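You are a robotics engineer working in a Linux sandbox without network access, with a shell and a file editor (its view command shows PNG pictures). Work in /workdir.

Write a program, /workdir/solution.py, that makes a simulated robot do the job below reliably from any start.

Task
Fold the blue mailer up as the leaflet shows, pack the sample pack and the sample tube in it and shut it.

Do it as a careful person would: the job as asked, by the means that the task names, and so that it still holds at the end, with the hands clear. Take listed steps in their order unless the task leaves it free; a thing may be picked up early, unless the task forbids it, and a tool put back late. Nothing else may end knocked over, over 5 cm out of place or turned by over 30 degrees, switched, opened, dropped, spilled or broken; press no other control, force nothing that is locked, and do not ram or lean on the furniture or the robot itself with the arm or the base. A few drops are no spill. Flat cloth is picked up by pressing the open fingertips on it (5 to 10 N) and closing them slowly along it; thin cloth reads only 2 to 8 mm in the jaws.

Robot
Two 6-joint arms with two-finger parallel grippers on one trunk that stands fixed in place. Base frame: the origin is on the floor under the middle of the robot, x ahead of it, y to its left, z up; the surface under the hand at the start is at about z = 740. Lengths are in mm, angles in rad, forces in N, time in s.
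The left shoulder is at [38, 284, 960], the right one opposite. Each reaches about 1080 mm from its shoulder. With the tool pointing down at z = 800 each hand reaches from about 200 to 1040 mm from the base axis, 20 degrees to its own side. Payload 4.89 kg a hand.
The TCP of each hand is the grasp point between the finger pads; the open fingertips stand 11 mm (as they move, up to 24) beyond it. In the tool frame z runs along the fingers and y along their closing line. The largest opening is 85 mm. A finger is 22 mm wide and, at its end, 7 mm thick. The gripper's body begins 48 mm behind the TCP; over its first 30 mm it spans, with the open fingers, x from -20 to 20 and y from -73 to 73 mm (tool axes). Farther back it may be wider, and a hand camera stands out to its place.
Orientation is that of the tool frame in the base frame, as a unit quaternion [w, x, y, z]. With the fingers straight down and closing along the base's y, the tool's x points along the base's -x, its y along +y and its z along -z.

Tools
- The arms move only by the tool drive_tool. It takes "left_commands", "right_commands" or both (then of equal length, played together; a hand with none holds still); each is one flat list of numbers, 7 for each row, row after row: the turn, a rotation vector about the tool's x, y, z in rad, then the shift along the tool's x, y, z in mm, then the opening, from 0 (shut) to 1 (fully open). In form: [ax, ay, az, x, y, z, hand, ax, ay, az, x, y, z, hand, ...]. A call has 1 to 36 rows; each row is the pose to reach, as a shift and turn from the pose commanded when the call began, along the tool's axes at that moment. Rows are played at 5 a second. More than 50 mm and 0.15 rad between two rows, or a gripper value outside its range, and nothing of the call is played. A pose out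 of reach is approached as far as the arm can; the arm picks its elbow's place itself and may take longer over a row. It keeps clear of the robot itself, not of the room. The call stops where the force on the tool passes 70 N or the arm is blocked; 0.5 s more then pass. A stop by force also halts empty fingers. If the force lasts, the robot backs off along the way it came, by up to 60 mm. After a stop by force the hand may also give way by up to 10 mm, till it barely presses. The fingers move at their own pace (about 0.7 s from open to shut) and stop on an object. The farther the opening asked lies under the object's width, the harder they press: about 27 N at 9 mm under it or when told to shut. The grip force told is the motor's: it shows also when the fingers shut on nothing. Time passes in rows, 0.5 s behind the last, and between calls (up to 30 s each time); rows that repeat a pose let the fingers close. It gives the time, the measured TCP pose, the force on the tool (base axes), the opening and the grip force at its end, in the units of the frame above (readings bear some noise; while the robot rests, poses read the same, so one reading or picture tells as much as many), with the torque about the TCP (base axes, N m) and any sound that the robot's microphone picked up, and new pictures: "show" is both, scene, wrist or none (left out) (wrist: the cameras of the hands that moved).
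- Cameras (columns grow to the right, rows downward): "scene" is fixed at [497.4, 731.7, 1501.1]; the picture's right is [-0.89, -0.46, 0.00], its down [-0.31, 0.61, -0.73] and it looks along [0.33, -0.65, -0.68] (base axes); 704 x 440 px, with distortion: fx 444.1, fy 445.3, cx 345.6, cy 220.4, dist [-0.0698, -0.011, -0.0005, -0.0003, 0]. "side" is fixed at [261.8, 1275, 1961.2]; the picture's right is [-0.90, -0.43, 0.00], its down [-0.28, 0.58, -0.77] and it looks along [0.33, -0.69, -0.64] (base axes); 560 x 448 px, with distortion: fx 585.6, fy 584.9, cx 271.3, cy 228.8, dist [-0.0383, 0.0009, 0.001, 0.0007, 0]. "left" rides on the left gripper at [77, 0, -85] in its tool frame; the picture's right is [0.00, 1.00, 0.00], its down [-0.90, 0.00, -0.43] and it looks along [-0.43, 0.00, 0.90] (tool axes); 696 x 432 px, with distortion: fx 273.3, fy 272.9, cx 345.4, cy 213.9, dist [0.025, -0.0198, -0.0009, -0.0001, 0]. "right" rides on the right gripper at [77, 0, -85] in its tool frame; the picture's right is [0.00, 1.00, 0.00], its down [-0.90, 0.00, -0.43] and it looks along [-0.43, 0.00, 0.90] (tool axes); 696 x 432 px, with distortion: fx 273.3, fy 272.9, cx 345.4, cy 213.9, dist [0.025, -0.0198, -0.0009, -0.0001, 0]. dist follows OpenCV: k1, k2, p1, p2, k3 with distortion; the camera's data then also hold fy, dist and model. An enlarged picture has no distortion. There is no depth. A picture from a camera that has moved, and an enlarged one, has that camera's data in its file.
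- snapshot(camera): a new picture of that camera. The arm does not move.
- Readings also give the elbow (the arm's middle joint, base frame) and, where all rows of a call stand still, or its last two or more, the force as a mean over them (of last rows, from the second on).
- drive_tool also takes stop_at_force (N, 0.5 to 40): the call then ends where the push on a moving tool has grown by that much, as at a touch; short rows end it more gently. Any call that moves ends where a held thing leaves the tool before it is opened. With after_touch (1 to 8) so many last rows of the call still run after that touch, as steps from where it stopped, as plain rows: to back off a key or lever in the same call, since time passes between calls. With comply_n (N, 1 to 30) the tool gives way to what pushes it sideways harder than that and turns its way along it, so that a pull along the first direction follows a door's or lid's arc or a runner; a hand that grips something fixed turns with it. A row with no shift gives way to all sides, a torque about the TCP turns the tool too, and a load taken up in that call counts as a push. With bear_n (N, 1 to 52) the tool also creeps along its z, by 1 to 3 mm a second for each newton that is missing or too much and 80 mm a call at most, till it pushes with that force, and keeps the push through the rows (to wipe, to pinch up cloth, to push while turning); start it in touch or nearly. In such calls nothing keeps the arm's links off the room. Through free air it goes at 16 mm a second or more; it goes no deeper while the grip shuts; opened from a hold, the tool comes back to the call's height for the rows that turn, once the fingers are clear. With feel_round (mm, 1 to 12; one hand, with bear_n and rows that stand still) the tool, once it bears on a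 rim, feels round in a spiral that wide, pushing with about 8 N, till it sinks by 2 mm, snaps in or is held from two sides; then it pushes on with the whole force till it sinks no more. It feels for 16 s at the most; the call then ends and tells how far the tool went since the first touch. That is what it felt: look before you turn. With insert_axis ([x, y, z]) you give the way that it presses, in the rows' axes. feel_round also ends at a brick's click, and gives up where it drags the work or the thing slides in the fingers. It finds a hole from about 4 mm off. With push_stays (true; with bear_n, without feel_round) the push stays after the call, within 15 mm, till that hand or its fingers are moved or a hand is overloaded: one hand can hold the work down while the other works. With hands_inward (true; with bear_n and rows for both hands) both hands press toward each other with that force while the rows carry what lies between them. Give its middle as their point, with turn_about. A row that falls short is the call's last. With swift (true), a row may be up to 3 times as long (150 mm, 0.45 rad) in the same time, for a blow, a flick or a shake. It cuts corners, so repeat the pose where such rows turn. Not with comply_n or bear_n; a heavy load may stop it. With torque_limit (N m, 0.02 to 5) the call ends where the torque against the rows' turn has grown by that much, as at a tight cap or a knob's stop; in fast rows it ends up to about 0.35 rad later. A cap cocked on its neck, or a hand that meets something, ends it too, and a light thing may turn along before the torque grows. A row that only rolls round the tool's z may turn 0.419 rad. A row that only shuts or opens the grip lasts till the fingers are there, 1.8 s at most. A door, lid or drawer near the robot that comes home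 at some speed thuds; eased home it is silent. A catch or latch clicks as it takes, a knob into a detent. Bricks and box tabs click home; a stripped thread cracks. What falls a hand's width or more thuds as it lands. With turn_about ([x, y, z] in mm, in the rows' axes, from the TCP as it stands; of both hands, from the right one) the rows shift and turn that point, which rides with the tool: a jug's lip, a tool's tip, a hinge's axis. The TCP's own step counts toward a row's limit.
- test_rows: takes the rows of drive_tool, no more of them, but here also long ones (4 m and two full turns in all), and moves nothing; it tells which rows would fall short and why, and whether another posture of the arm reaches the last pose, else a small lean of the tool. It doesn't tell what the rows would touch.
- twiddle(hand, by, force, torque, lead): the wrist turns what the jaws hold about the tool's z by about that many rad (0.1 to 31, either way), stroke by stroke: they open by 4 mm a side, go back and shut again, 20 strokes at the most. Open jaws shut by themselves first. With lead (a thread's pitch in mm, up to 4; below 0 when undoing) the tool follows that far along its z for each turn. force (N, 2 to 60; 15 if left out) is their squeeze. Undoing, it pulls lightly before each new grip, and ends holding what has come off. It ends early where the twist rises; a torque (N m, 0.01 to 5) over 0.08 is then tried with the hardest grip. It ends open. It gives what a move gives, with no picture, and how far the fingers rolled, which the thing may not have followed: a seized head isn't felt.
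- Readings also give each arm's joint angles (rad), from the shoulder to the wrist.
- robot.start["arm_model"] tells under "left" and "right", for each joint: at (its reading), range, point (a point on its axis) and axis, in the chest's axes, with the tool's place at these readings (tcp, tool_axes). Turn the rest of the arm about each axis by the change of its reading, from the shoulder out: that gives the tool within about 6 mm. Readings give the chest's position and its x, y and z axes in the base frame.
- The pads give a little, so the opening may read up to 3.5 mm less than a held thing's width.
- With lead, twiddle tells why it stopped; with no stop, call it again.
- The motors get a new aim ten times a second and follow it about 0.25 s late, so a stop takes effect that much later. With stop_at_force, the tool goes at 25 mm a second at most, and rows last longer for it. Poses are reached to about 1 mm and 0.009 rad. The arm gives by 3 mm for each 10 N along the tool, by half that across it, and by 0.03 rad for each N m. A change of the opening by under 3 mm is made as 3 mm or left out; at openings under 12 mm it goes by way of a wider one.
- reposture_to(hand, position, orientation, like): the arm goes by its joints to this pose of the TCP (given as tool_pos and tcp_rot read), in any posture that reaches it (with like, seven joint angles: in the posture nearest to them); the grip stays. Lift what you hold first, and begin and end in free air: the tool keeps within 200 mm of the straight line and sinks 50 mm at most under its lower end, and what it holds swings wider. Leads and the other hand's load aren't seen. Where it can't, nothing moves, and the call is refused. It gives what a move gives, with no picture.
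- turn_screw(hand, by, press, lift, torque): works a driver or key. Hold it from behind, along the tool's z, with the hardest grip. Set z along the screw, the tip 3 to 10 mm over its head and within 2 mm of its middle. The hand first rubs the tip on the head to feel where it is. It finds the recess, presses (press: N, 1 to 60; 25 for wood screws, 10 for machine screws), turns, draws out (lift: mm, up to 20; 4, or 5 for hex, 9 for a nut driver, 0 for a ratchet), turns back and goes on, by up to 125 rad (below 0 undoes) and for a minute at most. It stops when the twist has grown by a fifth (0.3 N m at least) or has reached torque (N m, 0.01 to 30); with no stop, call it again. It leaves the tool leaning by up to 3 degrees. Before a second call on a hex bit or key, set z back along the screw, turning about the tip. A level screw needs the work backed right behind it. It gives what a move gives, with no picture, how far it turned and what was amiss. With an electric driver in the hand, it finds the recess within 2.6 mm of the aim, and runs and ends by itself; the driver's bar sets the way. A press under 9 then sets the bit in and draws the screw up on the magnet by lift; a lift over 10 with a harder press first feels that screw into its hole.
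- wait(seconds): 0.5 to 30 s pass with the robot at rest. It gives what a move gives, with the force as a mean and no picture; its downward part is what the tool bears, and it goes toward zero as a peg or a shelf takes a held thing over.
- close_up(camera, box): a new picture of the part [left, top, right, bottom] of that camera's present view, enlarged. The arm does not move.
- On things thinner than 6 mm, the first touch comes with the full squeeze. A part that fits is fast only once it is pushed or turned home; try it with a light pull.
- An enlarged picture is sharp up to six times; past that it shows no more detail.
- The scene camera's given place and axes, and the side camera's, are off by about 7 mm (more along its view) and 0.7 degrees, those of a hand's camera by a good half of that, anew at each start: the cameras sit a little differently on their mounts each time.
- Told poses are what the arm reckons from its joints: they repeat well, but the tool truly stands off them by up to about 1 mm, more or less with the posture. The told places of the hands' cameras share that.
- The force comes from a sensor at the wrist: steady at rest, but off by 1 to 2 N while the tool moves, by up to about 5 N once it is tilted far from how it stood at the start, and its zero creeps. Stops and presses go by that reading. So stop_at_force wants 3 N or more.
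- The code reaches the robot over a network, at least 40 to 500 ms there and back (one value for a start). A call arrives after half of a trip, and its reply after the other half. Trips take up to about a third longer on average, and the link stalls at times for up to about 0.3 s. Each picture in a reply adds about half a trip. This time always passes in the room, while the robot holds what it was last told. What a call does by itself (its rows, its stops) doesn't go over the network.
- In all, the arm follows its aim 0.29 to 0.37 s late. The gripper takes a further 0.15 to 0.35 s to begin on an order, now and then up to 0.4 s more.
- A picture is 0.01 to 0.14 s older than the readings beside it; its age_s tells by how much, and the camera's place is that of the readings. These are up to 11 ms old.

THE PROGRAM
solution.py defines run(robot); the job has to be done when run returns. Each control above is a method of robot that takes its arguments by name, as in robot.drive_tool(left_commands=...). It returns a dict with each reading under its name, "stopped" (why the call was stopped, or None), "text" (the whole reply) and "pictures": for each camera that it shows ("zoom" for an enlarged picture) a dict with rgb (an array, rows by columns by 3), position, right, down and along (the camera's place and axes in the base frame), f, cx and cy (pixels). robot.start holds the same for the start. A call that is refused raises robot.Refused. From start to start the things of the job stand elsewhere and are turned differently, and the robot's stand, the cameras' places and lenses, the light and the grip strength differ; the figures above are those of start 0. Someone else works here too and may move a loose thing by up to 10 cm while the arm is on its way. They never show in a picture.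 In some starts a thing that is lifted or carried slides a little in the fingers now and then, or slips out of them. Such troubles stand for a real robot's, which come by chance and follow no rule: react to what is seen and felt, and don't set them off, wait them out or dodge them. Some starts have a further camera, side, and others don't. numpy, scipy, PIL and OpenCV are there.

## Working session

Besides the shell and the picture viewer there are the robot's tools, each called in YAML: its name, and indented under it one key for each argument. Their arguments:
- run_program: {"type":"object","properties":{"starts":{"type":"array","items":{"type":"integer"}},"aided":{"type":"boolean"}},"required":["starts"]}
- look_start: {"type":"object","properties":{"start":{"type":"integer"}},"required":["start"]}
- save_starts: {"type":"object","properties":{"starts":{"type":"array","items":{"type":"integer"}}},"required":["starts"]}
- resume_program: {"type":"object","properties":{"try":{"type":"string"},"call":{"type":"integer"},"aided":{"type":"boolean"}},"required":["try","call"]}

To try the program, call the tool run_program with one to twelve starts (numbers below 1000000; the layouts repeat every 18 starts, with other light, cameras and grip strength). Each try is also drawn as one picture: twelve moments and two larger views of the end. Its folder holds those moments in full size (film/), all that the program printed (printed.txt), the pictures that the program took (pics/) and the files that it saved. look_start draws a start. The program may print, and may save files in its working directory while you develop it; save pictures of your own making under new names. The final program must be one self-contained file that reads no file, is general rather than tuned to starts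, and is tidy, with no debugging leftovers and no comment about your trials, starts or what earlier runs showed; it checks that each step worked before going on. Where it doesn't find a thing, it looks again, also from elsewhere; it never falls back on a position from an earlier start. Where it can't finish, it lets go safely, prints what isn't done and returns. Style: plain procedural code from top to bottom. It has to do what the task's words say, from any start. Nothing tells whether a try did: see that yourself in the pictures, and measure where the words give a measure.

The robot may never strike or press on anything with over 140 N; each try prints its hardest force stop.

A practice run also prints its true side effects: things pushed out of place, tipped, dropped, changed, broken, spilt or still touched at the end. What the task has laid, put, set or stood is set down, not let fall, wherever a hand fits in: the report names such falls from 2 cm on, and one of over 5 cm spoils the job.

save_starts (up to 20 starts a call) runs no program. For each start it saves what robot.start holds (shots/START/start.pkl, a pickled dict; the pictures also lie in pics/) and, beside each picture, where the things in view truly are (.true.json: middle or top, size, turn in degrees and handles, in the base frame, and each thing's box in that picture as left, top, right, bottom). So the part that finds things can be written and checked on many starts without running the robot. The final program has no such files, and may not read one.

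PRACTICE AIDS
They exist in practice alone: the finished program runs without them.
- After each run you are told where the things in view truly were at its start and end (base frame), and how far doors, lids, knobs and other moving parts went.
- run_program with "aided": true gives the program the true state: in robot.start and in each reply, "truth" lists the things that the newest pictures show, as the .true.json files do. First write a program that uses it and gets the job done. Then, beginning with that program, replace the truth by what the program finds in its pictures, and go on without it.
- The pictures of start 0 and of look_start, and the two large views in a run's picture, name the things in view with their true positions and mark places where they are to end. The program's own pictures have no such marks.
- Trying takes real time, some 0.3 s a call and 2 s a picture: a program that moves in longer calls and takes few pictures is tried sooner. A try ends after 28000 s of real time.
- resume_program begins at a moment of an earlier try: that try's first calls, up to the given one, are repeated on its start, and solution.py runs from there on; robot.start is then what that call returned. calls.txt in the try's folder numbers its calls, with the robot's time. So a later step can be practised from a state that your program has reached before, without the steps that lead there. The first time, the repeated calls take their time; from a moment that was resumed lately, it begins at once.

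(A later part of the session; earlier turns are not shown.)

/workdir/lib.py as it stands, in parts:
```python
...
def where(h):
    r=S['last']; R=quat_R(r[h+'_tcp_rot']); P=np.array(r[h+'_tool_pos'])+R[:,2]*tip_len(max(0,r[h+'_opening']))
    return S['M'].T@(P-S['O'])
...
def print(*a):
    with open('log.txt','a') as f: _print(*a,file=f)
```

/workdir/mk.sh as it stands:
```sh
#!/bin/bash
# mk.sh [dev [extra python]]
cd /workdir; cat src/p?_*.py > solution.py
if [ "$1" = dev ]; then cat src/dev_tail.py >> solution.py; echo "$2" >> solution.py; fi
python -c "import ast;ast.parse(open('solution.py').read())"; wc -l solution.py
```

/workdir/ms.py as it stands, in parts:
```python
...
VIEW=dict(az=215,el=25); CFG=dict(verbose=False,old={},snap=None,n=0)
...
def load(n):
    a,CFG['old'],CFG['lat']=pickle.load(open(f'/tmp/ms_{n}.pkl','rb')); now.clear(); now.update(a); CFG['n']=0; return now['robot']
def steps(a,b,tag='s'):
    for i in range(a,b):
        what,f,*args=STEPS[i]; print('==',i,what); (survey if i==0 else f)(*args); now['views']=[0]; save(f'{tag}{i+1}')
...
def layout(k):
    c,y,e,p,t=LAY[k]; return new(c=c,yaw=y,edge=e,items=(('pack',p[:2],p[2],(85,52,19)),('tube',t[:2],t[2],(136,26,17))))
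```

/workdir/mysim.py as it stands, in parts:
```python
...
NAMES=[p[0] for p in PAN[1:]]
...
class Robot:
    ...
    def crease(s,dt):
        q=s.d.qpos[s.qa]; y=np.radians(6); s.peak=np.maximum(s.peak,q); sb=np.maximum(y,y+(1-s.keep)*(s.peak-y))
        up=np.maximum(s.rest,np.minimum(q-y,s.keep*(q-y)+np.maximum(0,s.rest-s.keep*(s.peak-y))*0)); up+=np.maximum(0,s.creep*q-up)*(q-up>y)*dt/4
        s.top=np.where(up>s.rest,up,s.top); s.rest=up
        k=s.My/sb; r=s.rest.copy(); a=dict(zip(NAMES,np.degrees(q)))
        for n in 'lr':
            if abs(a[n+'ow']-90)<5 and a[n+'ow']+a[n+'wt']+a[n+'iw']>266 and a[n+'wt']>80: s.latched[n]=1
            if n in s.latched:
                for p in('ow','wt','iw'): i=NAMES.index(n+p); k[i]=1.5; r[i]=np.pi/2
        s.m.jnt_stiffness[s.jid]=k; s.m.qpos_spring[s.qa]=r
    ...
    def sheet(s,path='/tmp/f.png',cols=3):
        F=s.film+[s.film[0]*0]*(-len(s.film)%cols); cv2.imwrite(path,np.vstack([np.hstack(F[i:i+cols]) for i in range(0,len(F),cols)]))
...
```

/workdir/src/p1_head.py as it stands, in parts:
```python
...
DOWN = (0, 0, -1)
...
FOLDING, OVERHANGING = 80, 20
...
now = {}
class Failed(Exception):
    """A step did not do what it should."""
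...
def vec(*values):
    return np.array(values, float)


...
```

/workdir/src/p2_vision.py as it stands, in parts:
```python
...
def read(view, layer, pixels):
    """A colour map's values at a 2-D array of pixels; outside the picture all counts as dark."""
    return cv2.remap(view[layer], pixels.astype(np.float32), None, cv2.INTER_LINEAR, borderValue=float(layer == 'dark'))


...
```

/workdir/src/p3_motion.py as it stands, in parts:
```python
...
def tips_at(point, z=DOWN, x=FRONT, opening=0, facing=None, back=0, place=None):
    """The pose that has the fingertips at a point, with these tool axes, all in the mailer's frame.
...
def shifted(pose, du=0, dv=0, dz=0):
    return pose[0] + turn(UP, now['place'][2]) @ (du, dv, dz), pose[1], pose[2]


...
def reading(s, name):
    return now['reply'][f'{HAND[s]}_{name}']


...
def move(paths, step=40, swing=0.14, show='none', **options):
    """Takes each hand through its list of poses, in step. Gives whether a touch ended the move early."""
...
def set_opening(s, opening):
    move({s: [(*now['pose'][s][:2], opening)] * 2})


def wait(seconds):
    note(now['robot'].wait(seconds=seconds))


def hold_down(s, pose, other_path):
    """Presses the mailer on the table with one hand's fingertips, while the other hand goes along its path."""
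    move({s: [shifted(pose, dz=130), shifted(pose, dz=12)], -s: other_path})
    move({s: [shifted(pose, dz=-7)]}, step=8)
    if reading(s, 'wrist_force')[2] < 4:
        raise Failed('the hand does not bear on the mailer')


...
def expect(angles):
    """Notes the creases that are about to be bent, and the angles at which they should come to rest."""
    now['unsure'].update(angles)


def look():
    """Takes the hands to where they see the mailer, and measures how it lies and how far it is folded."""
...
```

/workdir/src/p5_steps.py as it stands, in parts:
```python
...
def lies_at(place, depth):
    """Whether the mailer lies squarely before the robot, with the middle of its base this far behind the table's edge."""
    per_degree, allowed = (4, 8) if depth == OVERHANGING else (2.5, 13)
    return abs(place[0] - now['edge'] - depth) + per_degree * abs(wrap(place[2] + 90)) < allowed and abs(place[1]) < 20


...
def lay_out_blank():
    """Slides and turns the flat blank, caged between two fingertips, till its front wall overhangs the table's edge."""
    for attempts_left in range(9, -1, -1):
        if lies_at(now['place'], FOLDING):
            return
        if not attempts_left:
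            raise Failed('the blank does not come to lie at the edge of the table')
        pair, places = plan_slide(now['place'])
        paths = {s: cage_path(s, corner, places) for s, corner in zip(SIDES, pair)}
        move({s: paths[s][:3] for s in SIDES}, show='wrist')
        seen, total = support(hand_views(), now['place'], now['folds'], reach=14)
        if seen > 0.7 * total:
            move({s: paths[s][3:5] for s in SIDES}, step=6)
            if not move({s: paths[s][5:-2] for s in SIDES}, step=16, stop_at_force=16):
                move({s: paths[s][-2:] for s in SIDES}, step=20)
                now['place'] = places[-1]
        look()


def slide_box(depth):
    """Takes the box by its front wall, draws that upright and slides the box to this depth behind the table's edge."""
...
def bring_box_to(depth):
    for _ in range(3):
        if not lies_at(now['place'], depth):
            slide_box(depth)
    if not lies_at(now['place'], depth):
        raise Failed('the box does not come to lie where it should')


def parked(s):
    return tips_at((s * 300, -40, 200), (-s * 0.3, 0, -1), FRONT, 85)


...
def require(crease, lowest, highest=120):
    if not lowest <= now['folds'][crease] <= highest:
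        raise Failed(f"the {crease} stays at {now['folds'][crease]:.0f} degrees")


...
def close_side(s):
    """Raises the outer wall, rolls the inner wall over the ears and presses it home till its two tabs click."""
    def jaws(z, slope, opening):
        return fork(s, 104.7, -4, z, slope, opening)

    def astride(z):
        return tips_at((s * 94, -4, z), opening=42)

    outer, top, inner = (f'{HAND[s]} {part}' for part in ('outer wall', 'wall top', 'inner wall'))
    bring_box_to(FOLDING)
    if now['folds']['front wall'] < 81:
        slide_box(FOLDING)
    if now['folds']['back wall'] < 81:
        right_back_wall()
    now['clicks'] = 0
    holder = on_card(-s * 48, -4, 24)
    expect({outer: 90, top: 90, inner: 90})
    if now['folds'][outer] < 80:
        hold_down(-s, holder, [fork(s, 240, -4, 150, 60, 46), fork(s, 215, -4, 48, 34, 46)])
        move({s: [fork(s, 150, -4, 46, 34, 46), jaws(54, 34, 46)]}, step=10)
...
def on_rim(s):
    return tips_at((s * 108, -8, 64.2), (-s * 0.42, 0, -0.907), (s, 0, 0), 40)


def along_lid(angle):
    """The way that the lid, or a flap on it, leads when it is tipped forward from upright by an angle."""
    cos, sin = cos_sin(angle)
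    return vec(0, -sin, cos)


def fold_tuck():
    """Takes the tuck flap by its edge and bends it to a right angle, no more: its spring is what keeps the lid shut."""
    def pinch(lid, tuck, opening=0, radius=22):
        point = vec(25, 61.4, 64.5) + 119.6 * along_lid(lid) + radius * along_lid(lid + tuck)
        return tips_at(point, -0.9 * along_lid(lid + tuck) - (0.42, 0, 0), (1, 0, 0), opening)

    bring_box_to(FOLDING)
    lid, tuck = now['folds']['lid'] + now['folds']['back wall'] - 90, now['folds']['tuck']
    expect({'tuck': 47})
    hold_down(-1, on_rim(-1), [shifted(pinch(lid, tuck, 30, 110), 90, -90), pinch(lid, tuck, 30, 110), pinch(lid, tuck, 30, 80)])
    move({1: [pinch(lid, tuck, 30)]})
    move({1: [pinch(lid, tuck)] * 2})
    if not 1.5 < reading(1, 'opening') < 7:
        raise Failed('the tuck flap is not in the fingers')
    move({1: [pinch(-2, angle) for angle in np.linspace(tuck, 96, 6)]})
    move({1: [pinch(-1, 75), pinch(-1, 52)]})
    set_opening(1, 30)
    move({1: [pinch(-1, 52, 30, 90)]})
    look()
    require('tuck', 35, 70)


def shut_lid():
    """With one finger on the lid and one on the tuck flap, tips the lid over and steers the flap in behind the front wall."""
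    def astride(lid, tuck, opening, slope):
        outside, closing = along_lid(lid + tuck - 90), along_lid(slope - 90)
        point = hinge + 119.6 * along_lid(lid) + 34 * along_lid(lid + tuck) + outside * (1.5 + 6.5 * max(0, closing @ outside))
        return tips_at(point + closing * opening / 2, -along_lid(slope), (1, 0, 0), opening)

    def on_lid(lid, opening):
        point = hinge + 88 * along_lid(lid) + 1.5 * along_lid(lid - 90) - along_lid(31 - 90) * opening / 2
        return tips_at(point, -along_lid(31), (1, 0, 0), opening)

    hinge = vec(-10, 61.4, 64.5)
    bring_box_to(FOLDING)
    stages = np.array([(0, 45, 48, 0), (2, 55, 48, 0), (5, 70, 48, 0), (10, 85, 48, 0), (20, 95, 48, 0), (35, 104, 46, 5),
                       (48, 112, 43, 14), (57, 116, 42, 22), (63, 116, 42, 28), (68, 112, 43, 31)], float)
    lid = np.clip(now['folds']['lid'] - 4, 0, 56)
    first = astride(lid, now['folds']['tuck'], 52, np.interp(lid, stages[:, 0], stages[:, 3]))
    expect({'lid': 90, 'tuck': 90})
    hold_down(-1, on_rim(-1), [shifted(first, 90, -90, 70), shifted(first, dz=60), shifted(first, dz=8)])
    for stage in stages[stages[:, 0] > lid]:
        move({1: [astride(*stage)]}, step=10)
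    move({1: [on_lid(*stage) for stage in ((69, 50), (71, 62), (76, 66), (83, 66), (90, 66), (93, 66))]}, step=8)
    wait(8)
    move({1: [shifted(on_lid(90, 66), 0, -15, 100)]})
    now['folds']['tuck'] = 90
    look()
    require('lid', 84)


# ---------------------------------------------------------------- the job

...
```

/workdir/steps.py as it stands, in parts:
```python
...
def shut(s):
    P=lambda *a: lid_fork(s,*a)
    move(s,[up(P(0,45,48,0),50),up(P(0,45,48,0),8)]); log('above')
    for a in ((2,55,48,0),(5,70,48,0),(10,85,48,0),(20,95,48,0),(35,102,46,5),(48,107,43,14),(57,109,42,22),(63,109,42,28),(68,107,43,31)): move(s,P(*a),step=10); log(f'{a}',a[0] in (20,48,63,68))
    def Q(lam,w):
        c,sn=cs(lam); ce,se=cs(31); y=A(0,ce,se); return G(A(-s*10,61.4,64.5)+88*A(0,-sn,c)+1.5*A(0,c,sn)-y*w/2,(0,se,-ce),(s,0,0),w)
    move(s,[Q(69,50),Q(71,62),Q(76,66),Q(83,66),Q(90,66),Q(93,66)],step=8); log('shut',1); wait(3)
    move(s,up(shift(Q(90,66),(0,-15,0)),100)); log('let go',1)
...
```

```bash
cd /workdir && python - <<'E'
import re
def sub(f,a,b,n=1):
    s=open(f).read(); assert s.count(a)==n,(f,a,s.count(a)); open(f,'w').write(s.replace(a,b))
p1,p3,p4,p5='src/p1_head.py','src/p3_motion.py','src/p4_items.py','src/p5_steps.py'
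sub(p5,'''    for attempts_left in range(9, -1, -1):
        if lies_at(now['place'], FOLDING):
            return
        if not attempts_left:
            raise Failed('the blank does not come to lie at the edge of the table')
        pair''','''    for _ in range(9):
        if lies_at(now['place'], FOLDING):
            break
        pair''')
sub(p5,'''                now['place'] = places[-1]
        look()
''','''                now['place'] = places[-1]
        look()
    if not lies_at(now['place'], FOLDING):
        raise Failed('the blank does not come to lie at the edge of the table')
''')
sub(p5,'''def parked(s):''','''def packing_depth():
    """As far behind the edge as the arms still work well, so that nothing that slips can fall off the table."""
    return np.clip(735 - now['edge'], FOLDING, 135)


def parked(s):''')
sub(p5,"bring_box_to(FOLDING)","bring_box_to(packing_depth())",4)
sub(p5,"slide_box(FOLDING)","slide_box(packing_depth())")
s=open(p5).read()
a=s.index('def shut_lid():'); b=s.index('# ---------------------------------------------------------------- the job')
s=s[:a]+'''def raise_lid():
    """Lifts a half-shut lid by its tuck flap and tips it back, so that its crease bears against the fingers again."""
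    def under_flap(lid):
        point = vec(87.5, 61.4, 64.5) + 119.6 * along_lid(lid) + 30 * along_lid(lid + 58)
        return tips_at(point, (-0.85, 0.2, -0.5), DOWN, facing=along_lid(lid - 32), back=16)

    start = now['folds']['lid'] + 6
    expect({'lid': 15, 'tuck': 50})
    hold_down(-1, on_rim(-1), [shifted(under_flap(start), 70, 0, 90), shifted(under_flap(start), 50)])
    move({1: [*map(under_flap, np.linspace(start, -45, 10))]}, step=20)
    wait(6)
    move({1: [*map(under_flap, (-25, 0, 25, 45)), shifted(under_flap(45), 70)]}, step=20)
    look()
    require('lid', -10, 35)


def shut_lid():
    """With one finger on the lid and one on the tuck flap, tips the lid over and steers the flap in behind the front wall."""
    def astride(lid, tuck, opening, slope):
        outside, closing = along_lid(lid + tuck - 90), along_lid(slope - 90)
        point = hinge + 119.6 * along_lid(lid) + 34 * along_lid(lid + tuck) + outside * (1.5 + 6.5 * max(0, closing @ outside))
        return tips_at(point + closing * opening / 2, -along_lid(slope), (1, 0, 0), opening)

    def on_lid(lid):
        point = hinge + 100 * along_lid(lid) + 1.5 * along_lid(lid - 90) - along_lid(31 - 90) * 43 / 2
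        return tips_at(point, -along_lid(31), (1, 0, 0), 43)

    hinge = vec(-10, 61.4, 64.5)
    stages = np.array([(0, 45, 48, 0), (2, 55, 48, 0), (5, 70, 48, 0), (10, 85, 48, 0), (20, 95, 48, 0), (35, 104, 46, 5),
                       (48, 112, 43, 14), (57, 116, 42, 22), (63, 116, 42, 28), (68, 112, 43, 31)], float)
    if 35 < now['folds']['lid'] < 66:
        raise_lid()
    if now['folds']['lid'] < 10:
        bring_box_to(packing_depth())
    lid = max(0, now['folds']['lid'] - 4)
    first = astride(lid, now['folds']['tuck'], 52, 0) if lid < 60 else on_lid(lid)
    expect({'lid': 90, 'tuck': 90})
    hold_down(-1, on_rim(-1), [shifted(first, 90, -90, 70), shifted(first, dz=60), shifted(first, dz=8)])
    for stage in stages[(stages[:, 0] > lid) & (lid < 60)]:
        move({1: [astride(*stage)]}, step=10)
    move({1: [on_lid(angle) for angle in (72, 78, 84, 90, 93) if angle > lid]}, step=8)
    wait(8)
    move({1: [shifted(on_lid(90), 0, -15, 100)]})
    now['folds']['tuck'] = 90
    look()
    require('lid', 84)


'''+s[b:]
open(p5,'w').write(s)
E
./mk.sh
cat > m4.py <<'E'
from ms import *
import sys
k=int(sys.argv[1]); layout(k)
try: steps(0,19,f'L{k}_')
except Failed as e: print('FAILED',e)
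E
(for k in 8 2 12; do timeout 550 python m4.py $k > /tmp/m4_$k.txt 2>&1 & done; wait); for k in 8 2 12; do echo "--- $k"; grep -o "^== .*\|WARN.*\|FAILED.*\|Error.*" /tmp/m4_$k.txt | grep -B1 -v "^==" | cut -c1-200; tail -1 /tmp/m4_$k.txt | cut -c1-300; done; nproc
```

```text
1266 solution.py
--- 8
== 6 fold the front wall up
WARN{'arm-arm76': -0.14}
--
== 9 crease the left side
WARN{'arm-arm77': 17.71}
== 10 crease the right side
WARN{'arm-arm77': 17.71}
== 11 close the left side
WARN{'arm-arm77': 10.5}
== 12 close the right side
WARN{'arm-arm77': 10.5}
424.2 look: [715, -1] -90 bw=92 lid=90 tf=89 | Lapad-lwt:10 Lbpad-lwt:10 Rapad-tf:6 Rbpad-lid:6 base-pack:0.3 base-tf:3 base-tube:0.3 bw-liw:0.2 bw-lwt:2 bw-rwt:2 fw-tf:3 lbe-liw:0.4 lbe-low:5 lbe-lwt:2 lfe-liw:0.2 lfe-low:2 lfe-lwt:3 rbe-row:0.2 rbe-rwt:0.7 rfe-rwt:1.4
--- 2
== 6 fold the front wall up
WARN{'arm-arm76': -0.14}
--
== 9 crease the left side
WARN{'arm-arm77': 17.71}
== 10 crease the right side
WARN{'arm-arm77': 17.71}
== 11 close the left side
WARN{'arm-arm77': 10.5}
== 12 close the right side
WARN{'arm-arm77': 10.5}
--
== 18 shut the lid
WARN{'right reach': 5.33}
416.7 look: [735, -1] -90 bw=92 lid=90 tf=89 | Lapad-lwt:10 Lbpad-lwt:10 Rapad-tf:6 Rbpad-lid:5 base-pack:0.3 base-tf:3 base-tube:0.2 bw-liw:0.2 bw-lwt:2 bw-rwt:2 fw-tf:3 lbe-liw:0.4 lbe-low:5 lbe-lwt:1.5 lfe-liw:0.2 lfe-low:2 lfe-lwt:3 rbe-row:0.2 rbe-rwt:0.6 rfe-rwt:1.4 WARN{'right reach': 5.33}
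--- 12
== 6 fold the front wall up
WARN{'arm-arm76': -0.14}
--
== 9 crease the left side
WARN{'arm-arm77': 17.71}
== 10 crease the right side
WARN{'arm-arm77': 17.71}
== 11 close the left side
WARN{'arm-arm77': 10.5}
== 12 close the right side
WARN{'arm-arm77': 10.5}
--
== 15 pack the tube
WARN{'right reach': 10.47}
--
== 18 shut the lid
WARN{'right reach': 5.33}
416.5 look: [735, -1] -90 bw=92 lid=90 tf=89 | Lapad-lwt:10 Lbpad-lwt:10 Rapad-tf:6 Rbpad-lid:5 base-pack:0.4 base-tf:3 base-tube:0.3 bw-liw:0.2 bw-lwt:2 bw-riw:0.2 bw-rwt:2 fw-tf:3 lbe-liw:0.4 lbe-low:5 lbe-lwt:2 lfe-liw:0.2 lfe-low:2 lfe-lwt:3 rbe-row:0.2 rbe-rwt:0.6 rfe-rwt:1.4 WARN{'right reach'
2
```

```bash
cd /workdir && sed -i "s/np.clip(735 - now/np.clip(716 - now/" src/p5_steps.py && cat > m5.py <<'E'
from ms import *
import mysim,mujoco
r=load('L8_18')
for n,a in (('lid',54),('tf',60)):
    i=mysim.NAMES.index(n); r.rest[i]=r.top[i]=r.d.qpos[r.qa[i]]=np.radians(a); r.peak[i]=np.radians(a)/.6
wait(1); look(); CFG['verbose']=True; CFG['n']=0; CFG['snap']=[2,3,4]; VIEW.update(az=235,el=20)
try: steps(18,19,'z')
except Failed as e: print('FAILED',e)
r.sheet()
E
python m5.py | sed -E 's/ (base|bw|lbe|lfe|rbe|rfe)-(pack|tube|liw|lwt|rwt|low|row|riw):[0-9.]+//g' | cut -c1-220
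```

```text
398.9 look: [715, 0] -90 lid=55 tf=60 |
== 18 shut the lid
401.0   1 hold_down:539: [715, 0] -90  |
402.1   2 hold_down:540: [715, 0] -90  | Lapad-lwt:10 Lbpad-lwt:10
406.8   3 raise_lid:1173: [846, 8] -17 bw=87 lid=58 | Lapad-lwt:11 Lbpad-lwt:8 Raback-tf:1.0 Rapad-tf:0.2 Rbback-tf:3 Rbpad-tf:0.7
412.8   4 raise_lid:1174: [846, 8] -17  |
416.5   5 raise_lid:1175: [846, 8] -17  |
418.6   6 look:593: [846, 8] -17  |
418.6 look: [846, 8] -17  | 
FAILED the lid stays at 57 degrees
```

```bash
cd /workdir && python - <<'E'
p5='src/p5_steps.py'
s=open(p5).read()
a=s.index('def raise_lid():'); b=s.index('def shut_lid():')
s=s[:a]+'''def raise_lid():
    """Takes a half-shut lid by the end of its tuck flap and tips it back, so that it can be steered in anew."""
    def pinch(lid, opening=0, u=68):
        point = vec(u, 61.4, 64.5) + 119.6 * along_lid(lid) + 35 * along_lid(lid + tuck)
        return tips_at(point, (-1, 0, 0) - 0.15 * along_lid(lid + tuck), along_lid(lid + tuck), opening)

    lid, tuck = now['folds']['lid'], now['folds']['tuck']
    expect({'lid': 15, 'tuck': 55})
    hold_down(-1, on_rim(-1), [shifted(pinch(lid, 22, 170), dz=110), pinch(lid, 22, 140)])
    move({1: [pinch(lid, 22)]}, step=20)
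    move({1: [pinch(lid)] * 2})
    if not 1.5 < reading(1, 'opening') < 7:
        raise Failed('the tuck flap is not in the fingers')
    move({1: [*map(pinch, np.linspace(lid, -25, 10))]}, step=20)
    wait(6)
    move({1: [pinch(-10), pinch(5), pinch(15)]}, step=20)
    set_opening(1, 30)
    move({1: [pinch(15, 30, 170)]})
    look()
    require('lid', -10, 35)


'''+s[b:]
open(p5,'w').write(s)
E
sed -i "s/CFG\['snap'\]=\[2,3,4\]/CFG['snap']=[3,5,9]/" m5.py; python m5.py | sed -E 's/ (base|bw|lbe|lfe|rbe|rfe)-(pack|tube|liw|lwt|rwt|low|row|riw):[0-9.]+//g' | cut -c1-220
```

```text
398.9 look: [715, 0] -90 lid=55 tf=60 |
== 18 shut the lid
402.0   1 hold_down:539: [715, 0] -90  | WARN{'right q5': 0.1}
403.1   2 hold_down:540: [715, 0] -90  | Lapad-lwt:10 Lbpad-lwt:10 WARN{'right q5': 0.1}
404.4   3 raise_lid:1173: [715, 0] -90  | Lapad-lwt:8 Lbpad-lwt:8 WARN{'right q5': 0.07, 'right q4': 5.02, 'right table': -34.93}
405.3   4 raise_lid:1174: [715, 0] -90 lid=57 tf=64 | Lapad-lwt:8 Lbpad-lwt:8 Rapad-tf:11 Rbpad-tf:11 WARN{'right q4': 5.02, 'right q5': 0.08, 'right table': -35.01}
409.6   5 raise_lid:1177: [715, 0] -90 lid=-22 tf=70 | Lapad-lwt:8 Lbpad-lwt:8 Rapad-tf:19 Rbpad-tf:12 WARN{'right q4': 4.89, 'right q5': 0.07, 'right table': -39.32}
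415.6   6 raise_lid:1178: [715, 0] -90 tf=67 | Lapad-lwt:8 Lbpad-lwt:8 Rapad-tf:19 Rbpad-tf:12 WARN{'right q5': 0.12}
417.3   7 raise_lid:1179: [715, 0] -90 lid=20 tf=61 | Lapad-lwt:8 Lbpad-lwt:8 Rapad-tf:18 Rbpad-tf:10 WARN{'right q5': 0.08}
418.5   8 set_opening:530: [715, 0] -90 lid=31 tf=54 | Lapad-lwt:8 Lbpad-lwt:8 Rbpad-tf:2 WARN{'right q5': 0.08}
419.6   9 raise_lid:1181: [715, 0] -90 lid=59 tf=58 | Lapad-lwt:8 Lbpad-lwt:8 Rbpad-tf:2 WARN{'right q5': 0.04}
423.3   10 look:593: [715, 0] -90  | WARN{'right q5': 0.1}
423.3 look: [715, 0] -90  | 
FAILED the lid stays at 58 degrees
```

```bash
cd /workdir && python - <<'E'
p5='src/p5_steps.py'
s=open(p5).read()
a=s.index('def raise_lid():'); b=s.index('# ---------------------------------------------------------------- the job')
s=s[:a]+'''def shut_lid():
    """With one finger on the lid and one on the tuck flap, tips the lid over and steers the flap in behind the front wall."""
    def astride(lid, tuck, opening, slope):
        outside, closing = along_lid(lid + tuck - 90), along_lid(slope - 90)
        point = hinge + 119.6 * along_lid(lid) + 34 * along_lid(lid + tuck) + outside * (1.5 + 6.5 * max(0, closing @ outside))
        return tips_at(point + closing * opening / 2, -along_lid(slope), (1, 0, 0), opening)

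    def over_edge(lid, tuck):
        """For a lid that already hangs half shut: the front finger bears on the flap's edge, so as not to push it down."""
        back = hinge + 84 * along_lid(lid) + 1.5 * along_lid(lid - 90)
        front = hinge + 119.6 * along_lid(lid) + 57 * along_lid(lid + tuck) - (0, 0, 5)
        return tips_at((back + front) / 2, np.cross(back - front, (1, 0, 0)), (1, 0, 0), min(85, np.linalg.norm(back - front)))

    def on_lid(lid):
        point = hinge + 100 * along_lid(lid) + 1.5 * along_lid(lid - 90) - along_lid(31 - 90) * 43 / 2
        return tips_at(point, -along_lid(31), (1, 0, 0), 43)

    hinge = vec(-10, 61.4, 64.5)
    stages = [(0, 45, 48, 0), (2, 55, 48, 0), (5, 70, 48, 0), (10, 85, 48, 0), (20, 95, 48, 0), (35, 104, 46, 5),
              (48, 112, 43, 14), (57, 116, 42, 22), (63, 116, 42, 28), (68, 112, 43, 31)]
    if now['folds']['lid'] < 10:
        bring_box_to(packing_depth())
    lid, tuck = now['folds']['lid'], now['folds']['tuck']
    if lid < 35:
        poses = [astride(lid - 4, tuck, 52, 0), *(astride(*stage) for stage in stages if stage[0] > lid - 4)]
    elif lid < 66:
        poses = [*(over_edge(min(lid, 54), angle) for angle in np.linspace(tuck - 8, 108, 7)), *(astride(*stage) for stage in stages[-3:])]
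    else:
        poses = [on_lid(lid - 4)]
    expect({'lid': 90, 'tuck': 90})
    hold_down(-1, on_rim(-1), [shifted(poses[0], 90, -90, 70), shifted(poses[0], dz=60), shifted(poses[0], dz=8)])
    for pose in poses[1:]:
        move({1: [pose]}, step=10)
    move({1: [on_lid(angle) for angle in (72, 78, 84, 90, 93) if angle > lid - 4]}, step=8)
    wait(8)
    move({1: [shifted(on_lid(90), 0, -15, 100)]})
    now['folds']['tuck'] = 90
    look()
    require('lid', 84)


'''+s[b:]
open(p5,'w').write(s)
E
sed -i "s/CFG\['snap'\]=\[3,5,9\]/CFG['snap']=[3,6,9]/" m5.py; python m5.py | sed -E 's/ (base|bw|lbe|lfe|rbe|rfe)-(pack|tube|liw|lwt|rwt|low|row|riw):[0-9.]+//g' | cut -c1-220
```

```text
398.9 look: [715, 0] -90 lid=55 tf=60 |
== 18 shut the lid
402.0   1 hold_down:539: [715, 0] -90 lid=58 |
403.1   2 hold_down:540: [715, 0] -90  | Lapad-lwt:10 Lbpad-lwt:10
404.0   3 shut_lid:1196: [715, 0] -90 lid=61 | Lapad-lwt:8 Lbpad-lwt:8 Rbpad-lid:0.5
404.7   4 shut_lid:1196: [715, 0] -90  | Lapad-lwt:8 Lbpad-lwt:8 Rbpad-lid:0.3
405.4   5 shut_lid:1196: [715, 0] -90 tf=68 | Lapad-lwt:8 Lbpad-lwt:8 Rapad-tf:5 Rbpad-lid:6
406.1   6 shut_lid:1196: [715, 0] -90 tf=77 | Lapad-lwt:8 Lbpad-lwt:8 Rapad-tf:8 Rbpad-lid:9
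406.8   7 shut_lid:1196: [715, 0] -90 tf=86 | Lapad-lwt:8 Lbpad-lwt:8 Rapad-tf:10 Rbpad-lid:12
407.5   8 shut_lid:1196: [715, 0] -90 lid=59 tf=94 | Lapad-lwt:8 Lbpad-lwt:8 Rapad-tf:12 Rbpad-lid:15
408.6   9 shut_lid:1196: [715, 0] -90 lid=52 tf=86 | Lapad-lwt:8 Lbpad-lwt:8 Rapad-tf:23 Rbpad-lid:31
409.5   10 shut_lid:1196: [715, 0] -90 lid=58 | Lapad-lwt:8 Lbpad-lwt:8 Rapad-tf:23 Rbpad-lid:30
410.4   11 shut_lid:1196: [715, 0] -90 lid=63 | Lapad-lwt:8 Lbpad-lwt:8 Rapad-tf:23 Rbpad-lid:31
412.9   12 shut_lid:1197: [709, -2] -92 bw=87 lid=83 tf=56 | Lapad-lwt:9 Lbpad-lwt:15 Rapad-tf:24 Rbpad-lid:32
420.9   13 shut_lid:1198: [709, -2] -92 fw=87 bw=85 lid=85 tf=59 | Lbpad-lwt:14 Rapad-tf:23 Rbpad-lid:28 fw-tf:3
422.0   14 shut_lid:1199: [663, -8] -91 fw=84 bw=89 lid=59 tf=64 | Lbpad-lwt:15 Rapad-tf:28 Rbpad-lid:33 fw-pack:0.3
424.5   15 look:593: [663, -8] -91  |
424.5 look: [663, -8] -91  | 
FAILED the lid stays at 58 degrees
```

```bash
cd /workdir && sed -i "s/back = hinge + 84 \* along_lid(lid) + 1.5 \* along_lid(lid - 90)/back = hinge + 84 * along_lid(lid) + 9 * along_lid(lid - 90)/; s/57 \* along_lid(lid + tuck) - (0, 0, 5)/57 * along_lid(lid + tuck) - (0, 0, 7)/" src/p5_steps.py; sed -i "s/VIEW.update(az=235,el=20)/VIEW.update(az=270,el=2,half=130,at=np.array([-20,0,100]))/; s/CFG\['snap'\]=\[3,6,9\]/CFG['snap']=[3,5,7,8,9,11]/" m5.py;  python m5.py | sed -E 's/ (base|bw|lbe|lfe|rbe|rfe)-(pack|tube|liw|lwt|rwt|low|row|riw):[0-9.]+//g; s/L.pad-lwt:[0-9]+//g' | cut -c1-220
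```

```text
398.9 look: [715, 0] -90 lid=55 tf=60 |
== 18 shut the lid
402.0   1 hold_down:539: [715, 0] -90  |
403.1   2 hold_down:540: [715, 0] -90  |  
404.0   3 shut_lid:1196: [715, 0] -90 lid=58 |   Rbpad-lid:0.4
404.7   4 shut_lid:1196: [715, 0] -90  |  
405.4   5 shut_lid:1196: [715, 0] -90  |  
406.1   6 shut_lid:1196: [715, 0] -90  |  
406.8   7 shut_lid:1196: [715, 0] -90  |  
407.5   8 shut_lid:1196: [715, 0] -90 tf=65 |   Racoup-tf:0.6
408.6   9 shut_lid:1196: [715, 0] -90 lid=52 tf=51 |   Racoup-tf:0.2 Rafoll-tf:23 Rbpad-lid:29
409.5   10 shut_lid:1196: [715, 0] -90 lid=58 |   Rafoll-tf:23 Rbpad-lid:26
410.4   11 shut_lid:1196: [715, 0] -90 lid=64 tf=47 |   Racoup-tf:6 Rafoll-tf:26 Rbpad-lid:27
412.9   12 shut_lid:1197: [718, -1] -89 lid=97 tf=-15 |   Racoup-tf:6 Rafoll-tf:35 Rapad-tf:4 Rbpad-lid:31 fw-tf:5
420.9   13 shut_lid:1198: [718, -1] -89  |   Rafoll-tf:8 Rbpad-lid:8 fw-tf:0.7
422.0   14 shut_lid:1199: [655, -5] -105 lid=42 tf=42 |   Rafoll-tf:8 Rapad-tf:3 Rbpad-lid:7 Rbpad-tf:11
424.5   15 look:593: [630, -12] -95 bw=88 lid=61 tf=59 | Rapad-tf:1.3 Rbpad-tf:2
424.5 look: [630, -12] -95  | 
FAILED the lid stays at 61 degrees
```

View /tmp/f.png

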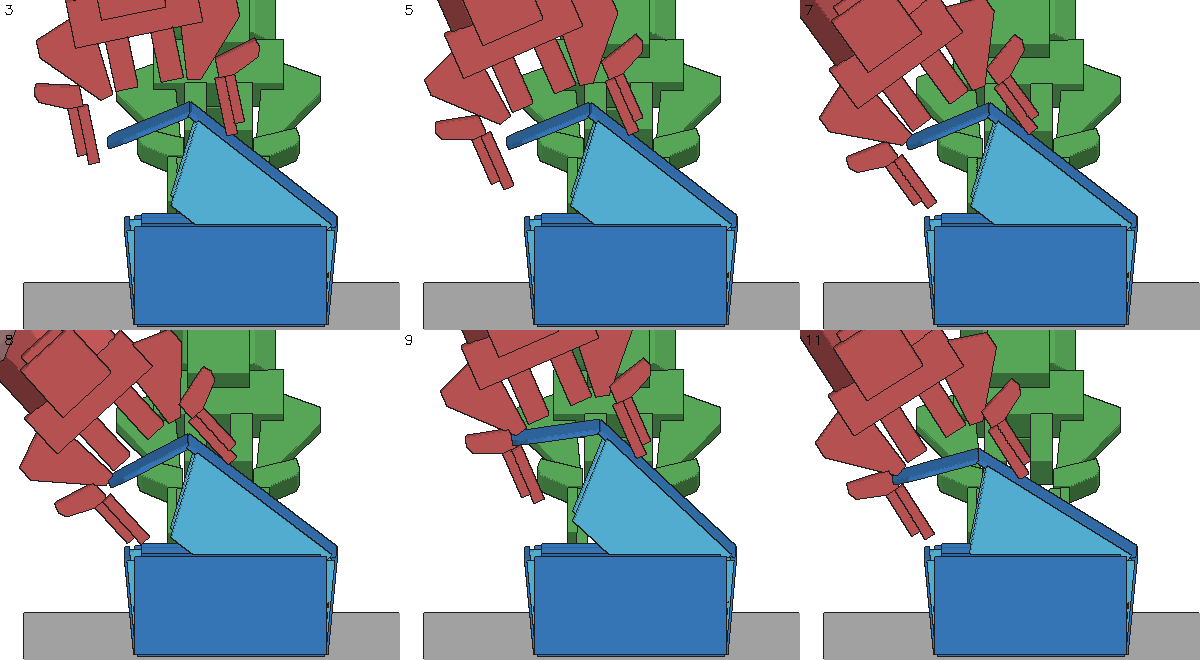

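```bash
cd /workdir && python - <<'E'
p5='src/p5_steps.py'
s=open(p5).read()
a=s.index('def shut_lid():'); b=s.index('# ---------------------------------------------------------------- the job')
s=s[:a]+'''def shut_lid():
    """With one finger on the lid and one on the tuck flap, tips the lid over and steers the flap in behind the front wall."""
    def astride(lid, tuck, opening, slope, radius=34):
        outside, closing = along_lid(lid + tuck - 90), along_lid(slope - 90)
        point = hinge + 119.6 * along_lid(lid) + min(radius, 57) * along_lid(lid + tuck) - max(0, radius - 57) * along_lid(slope)
        point += outside * (1.5 + 6.5 * max(0, closing @ outside))
        return tips_at(point + closing * opening / 2, -along_lid(slope), (1, 0, 0), opening)

    def on_lid(lid):
        point = hinge + 100 * along_lid(lid) + 1.5 * along_lid(lid - 90) - along_lid(31 - 90) * 43 / 2
        return tips_at(point, -along_lid(31), (1, 0, 0), 43)

    hinge = vec(-10, 61.4, 64.5)
    if now['folds']['lid'] < 10:
        bring_box_to(packing_depth())
    lid, tuck = now['folds']['lid'], now['folds']['tuck']
    if lid < 35:
        stages = [(2, 55, 48, 0), (5, 70, 48, 0), (10, 85, 48, 0), (20, 95, 48, 0), (35, 104, 46, 5), (48, 112, 43, 14)]
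        stages = [(lid - 4, tuck, 52, 0)] + [stage for stage in stages if stage[0] > lid - 4]
    else:
        # A lid that hangs half shut gives way to a push on the flap's face, so the finger bears on the flap's edge.
        stages = [(54, 48, 85, 6, 66), (54, 65, 85, 12, 68), (54, 80, 85, 17, 68), (54, 95, 85, 20, 66), (54, 108, 85, 21, 63),
                  (54, 113, 70, 21, 53), (55, 115, 55, 22, 43)]
    stages += [(57, 116, 42, 22), (63, 116, 42, 28), (68, 112, 43, 31)]
    poses = [astride(*stage) for stage in stages] if lid < 66 else [on_lid(lid - 4)]
    expect({'lid': 90, 'tuck': 90})
    hold_down(-1, on_rim(-1), [shifted(poses[0], 90, -90, 70), shifted(poses[0], dz=60), shifted(poses[0], dz=8)])
    for pose in poses[1:]:
        move({1: [pose]}, step=10)
    move({1: [on_lid(angle) for angle in (72, 78, 84, 90, 93) if angle > lid - 4]}, step=8)
    wait(8)
    move({1: [shifted(on_lid(90), 0, -15, 100)]})
    now['folds']['tuck'] = 90
    look()
    require('lid', 84)


'''+s[b:]
open(p5,'w').write(s)
E
python m5.py | sed -E 's/ (base|bw|lbe|lfe|rbe|rfe)-(pack|tube|liw|lwt|rwt|low|row|riw):[0-9.]+//g; s/L.pad-lwt:[0-9]+//g' | cut -c1-220
```

```text
398.9 look: [715, 0] -90 lid=55 tf=60 |
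== 18 shut the lid
402.0   1 hold_down:539: [715, 0] -90  |
403.1   2 hold_down:540: [715, 0] -90  |  
404.2   3 shut_lid:1192: [715, 0] -90 lid=59 |   Rbpad-lid:0.6
405.1   4 shut_lid:1192: [715, 0] -90  |  
406.0   5 shut_lid:1192: [715, 0] -90 lid=58 tf=71 |   Rapad-tf:3 Rblink-tf:7
406.9   6 shut_lid:1192: [726, -4] -85 lid=59 |   Rapad-tf:13 Rblink-tf:17 Rbpad-lid:1.1
407.8   7 shut_lid:1192: [722, -2] -87 bw=90 lid=45 tf=84 |  Rapad-tf:29 Rblink-tf:16 Rbpad-lid:23
408.7   8 shut_lid:1192: [713, -2] -89 lid=38 tf=94 |   Rapad-tf:25 Rblink-tf:10 Rbpad-lid:35
409.4   9 shut_lid:1192: [704, -2] -91 lid=35 tf=98 |   Rapad-tf:25 Rbpad-lid:40
410.3   10 shut_lid:1192: [704, -2] -91 lid=41 |   Rapad-tf:21 Rbpad-lid:33
411.2   11 shut_lid:1192: [704, -2] -91 lid=47 tf=96 |   Rapad-tf:21 Rbpad-lid:33
413.4   12 shut_lid:1193: [688, -5] -95 lid=51 |   Rapad-fw:44 Rapad-tf:29 Rbpad-lid:48
FAILED the arm was stopped: force right
```

```bash
cd /workdir && python - <<'E'
p5='src/p5_steps.py'
s=open(p5).read()
a=s.index('def fold_tuck():'); b=s.index('# ---------------------------------------------------------------- the job')
s=s[:a]+'''def on_tuck(lid, tuck, opening=0, radius=22):
    """Jaws that take the tuck flap between them from its free edge."""
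    point = vec(25, 61.4, 64.5) + 119.6 * along_lid(lid) + radius * along_lid(lid + tuck)
    return tips_at(point, -0.9 * along_lid(lid + tuck) - (0.42, 0, 0), (1, 0, 0), opening)


def bend_by_tuck(stages, seconds, rest):
    """Pinches the tuck flap, leads it through these angles of lid and flap, holds it there and lets go of it at rest."""
    lid, tuck = now['folds']['lid'] + now['folds']['back wall'] - 90, now['folds']['tuck']
    way_in = [shifted(on_tuck(lid, tuck, 30, 110), 90, -90 * (lid < 20), 30), on_tuck(lid, tuck, 30, 110), on_tuck(lid, tuck, 30, 80)]
    expect({'lid': rest[0], 'tuck': rest[1] - 5})
    hold_down(-1, on_rim(-1), way_in)
    move({1: [on_tuck(lid, tuck, 30)]})
    move({1: [on_tuck(lid, tuck)] * 2})
    if not 1.5 < reading(1, 'opening') < 7:
        raise Failed('the tuck flap is not in the fingers')
    move({1: [on_tuck(*angles) for angles in np.linspace((lid, tuck), stages, 7)[1:]]})
    if seconds:
        wait(seconds)
    move({1: [on_tuck(*angles) for angles in np.linspace(stages, rest, 4)[1:]]})
    set_opening(1, 30)
    move({1: [on_tuck(*rest, 30, 90)]})
    look()


def fold_tuck():
    """Bends the tuck flap to a right angle, no more: its spring is what keeps the lid shut."""
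    bring_box_to(packing_depth())
    bend_by_tuck((-2, 96), 0, (-1, 52))
    require('tuck', 35, 70)


def shut_lid():
    """With one finger on the lid and one on the tuck flap, tips the lid over and steers the flap in behind the front wall."""
    def astride(lid, tuck, opening, slope):
        outside, closing = along_lid(lid + tuck - 90), along_lid(slope - 90)
        point = hinge + 119.6 * along_lid(lid) + 34 * along_lid(lid + tuck) + outside * (1.5 + 6.5 * max(0, closing @ outside))
        return tips_at(point + closing * opening / 2, -along_lid(slope), (1, 0, 0), opening)

    def on_lid(lid):
        point = hinge + 100 * along_lid(lid) + 1.5 * along_lid(lid - 90) - along_lid(31 - 90) * 43 / 2
        return tips_at(point, -along_lid(31), (1, 0, 0), 43)

    hinge = vec(-10, 61.4, 64.5)
    stages = [(2, 55, 48, 0), (5, 70, 48, 0), (10, 85, 48, 0), (20, 95, 48, 0), (35, 104, 46, 5),
              (48, 112, 43, 14), (57, 116, 42, 22), (63, 116, 42, 28), (68, 112, 43, 31)]
    if 30 < now['folds']['lid'] < 66:
        # A lid that hangs half shut would sink under the finger before the flap has turned in, so it is bent back first.
        bend_by_tuck((-30, 58), 8, (10, 58))
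        require('lid', -10, 30)
    if now['folds']['lid'] < 10:
        bring_box_to(packing_depth())
    lid = now['folds']['lid'] - 4
    first = astride(lid, now['folds']['tuck'], 52, 0) if lid < 30 else on_lid(lid)
    expect({'lid': 90, 'tuck': 90})
    hold_down(-1, on_rim(-1), [shifted(first, 90, -90, 70), shifted(first, dz=60), shifted(first, dz=8)])
    for stage in stages:
        if lid < min(stage[0], 30):
            move({1: [astride(*stage)]}, step=10)
    move({1: [on_lid(angle) for angle in (72, 78, 84, 90, 93) if angle > lid]}, step=8)
    wait(8)
    move({1: [shifted(on_lid(90), 0, -15, 100)]})
    now['folds']['tuck'] = 90
    look()
    require('lid', 84)


'''+s[b:]
open(p5,'w').write(s)
s=open('mysim.py').read()
s=s.replace("        s.top=np.where(up>s.rest,up,s.top); s.rest=up\n","        up=np.minimum(up,q+np.radians(42))\n        s.top=np.where(up>s.rest,up,s.top); s.rest=up\n")
open('mysim.py','w').write(s)
E
python m5.py | sed -E 's/ (base|bw|lbe|lfe|rbe|rfe)-(pack|tube|liw|lwt|rwt|low|row|riw):[0-9.]+//g; s/L.pad-lwt:[0-9]+//g' | cut -c1-220
```

```text
398.9 look: [715, 0] -90 lid=55 tf=60 |
== 18 shut the lid
403.0   1 hold_down:539: [715, 0] -90  | WARN{'right q4': 4.81}
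404.1   2 hold_down:540: [715, 0] -90  |   WARN{'right q4': 4.96}
405.0   3 bend_by_tuck:1154: [715, 0] -90  |   WARN{'right q4': 4.83}
405.9   4 bend_by_tuck:1155: [715, 0] -90 bw=88 lid=51 |   Rapad-tf:10 Rbpad-tf:10 WARN{'right q4': 4.84}
408.8   5 bend_by_tuck:1158: [715, 0] -90 bw=84 lid=-23 tf=57 |   Rapad-tf:11 Rbpad-tf:18
416.8   6 bend_by_tuck:1160: [714, 0] -90 tf=56 |   Rapad-tf:10 Rbpad-tf:17
418.5   7 bend_by_tuck:1161: [714, -1] -90 lid=17 |   Rapad-tf:11 Rbpad-tf:13
419.7   8 set_opening:530: [714, -1] -90 tf=58 |  
420.6   9 bend_by_tuck:1163: [714, -1] -90  |  
423.7   10 look:593: [714, -1] -90 lid=19 tf=60 |
423.7 look: [714, -1] -90  | 
426.8   11 hold_down:539: [714, -1] -90  |
427.9   12 hold_down:540: [714, -1] -90  |  
429.2   13 shut_lid:1200: [714, -1] -90 lid=25 tf=90 |   Rapad-tf:3
430.5   14 shut_lid:1200: [714, -1] -90 lid=40 tf=94 |   Rapad-tf:4 Rbpad-lid:4
431.6   15 shut_lid:1200: [714, -1] -90 lid=54 tf=98 |   Rapad-tf:4 Rbpad-lid:4
432.5   16 shut_lid:1200: [714, -1] -90 lid=63 tf=101 |   Rapad-tf:4 Rbpad-lid:5
433.4   17 shut_lid:1200: [714, -1] -90 lid=69 |   Rapad-tf:4 Rbpad-lid:2
434.3   18 shut_lid:1200: [714, -1] -90 lid=74 tf=99 |   Rapad-tf:4 Rbpad-lid:3
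436.8   19 shut_lid:1201: [714, -1] -90 bw=92 lid=90 tf=89 |   Rapad-tf:4 Rbpad-lid:6 base-tf:4 fw-tf:3
444.8   20 shut_lid:1202: [714, -1] -90  |   Rbpad-lid:3 base-tf:2 fw-tf:2
445.9   21 shut_lid:1203: [714, -1] -90  |   fw-tf:2
448.4   22 look:593: [714, -1] -90  | fw-tf:2
448.4 look: [714, -1] -90  | 
```

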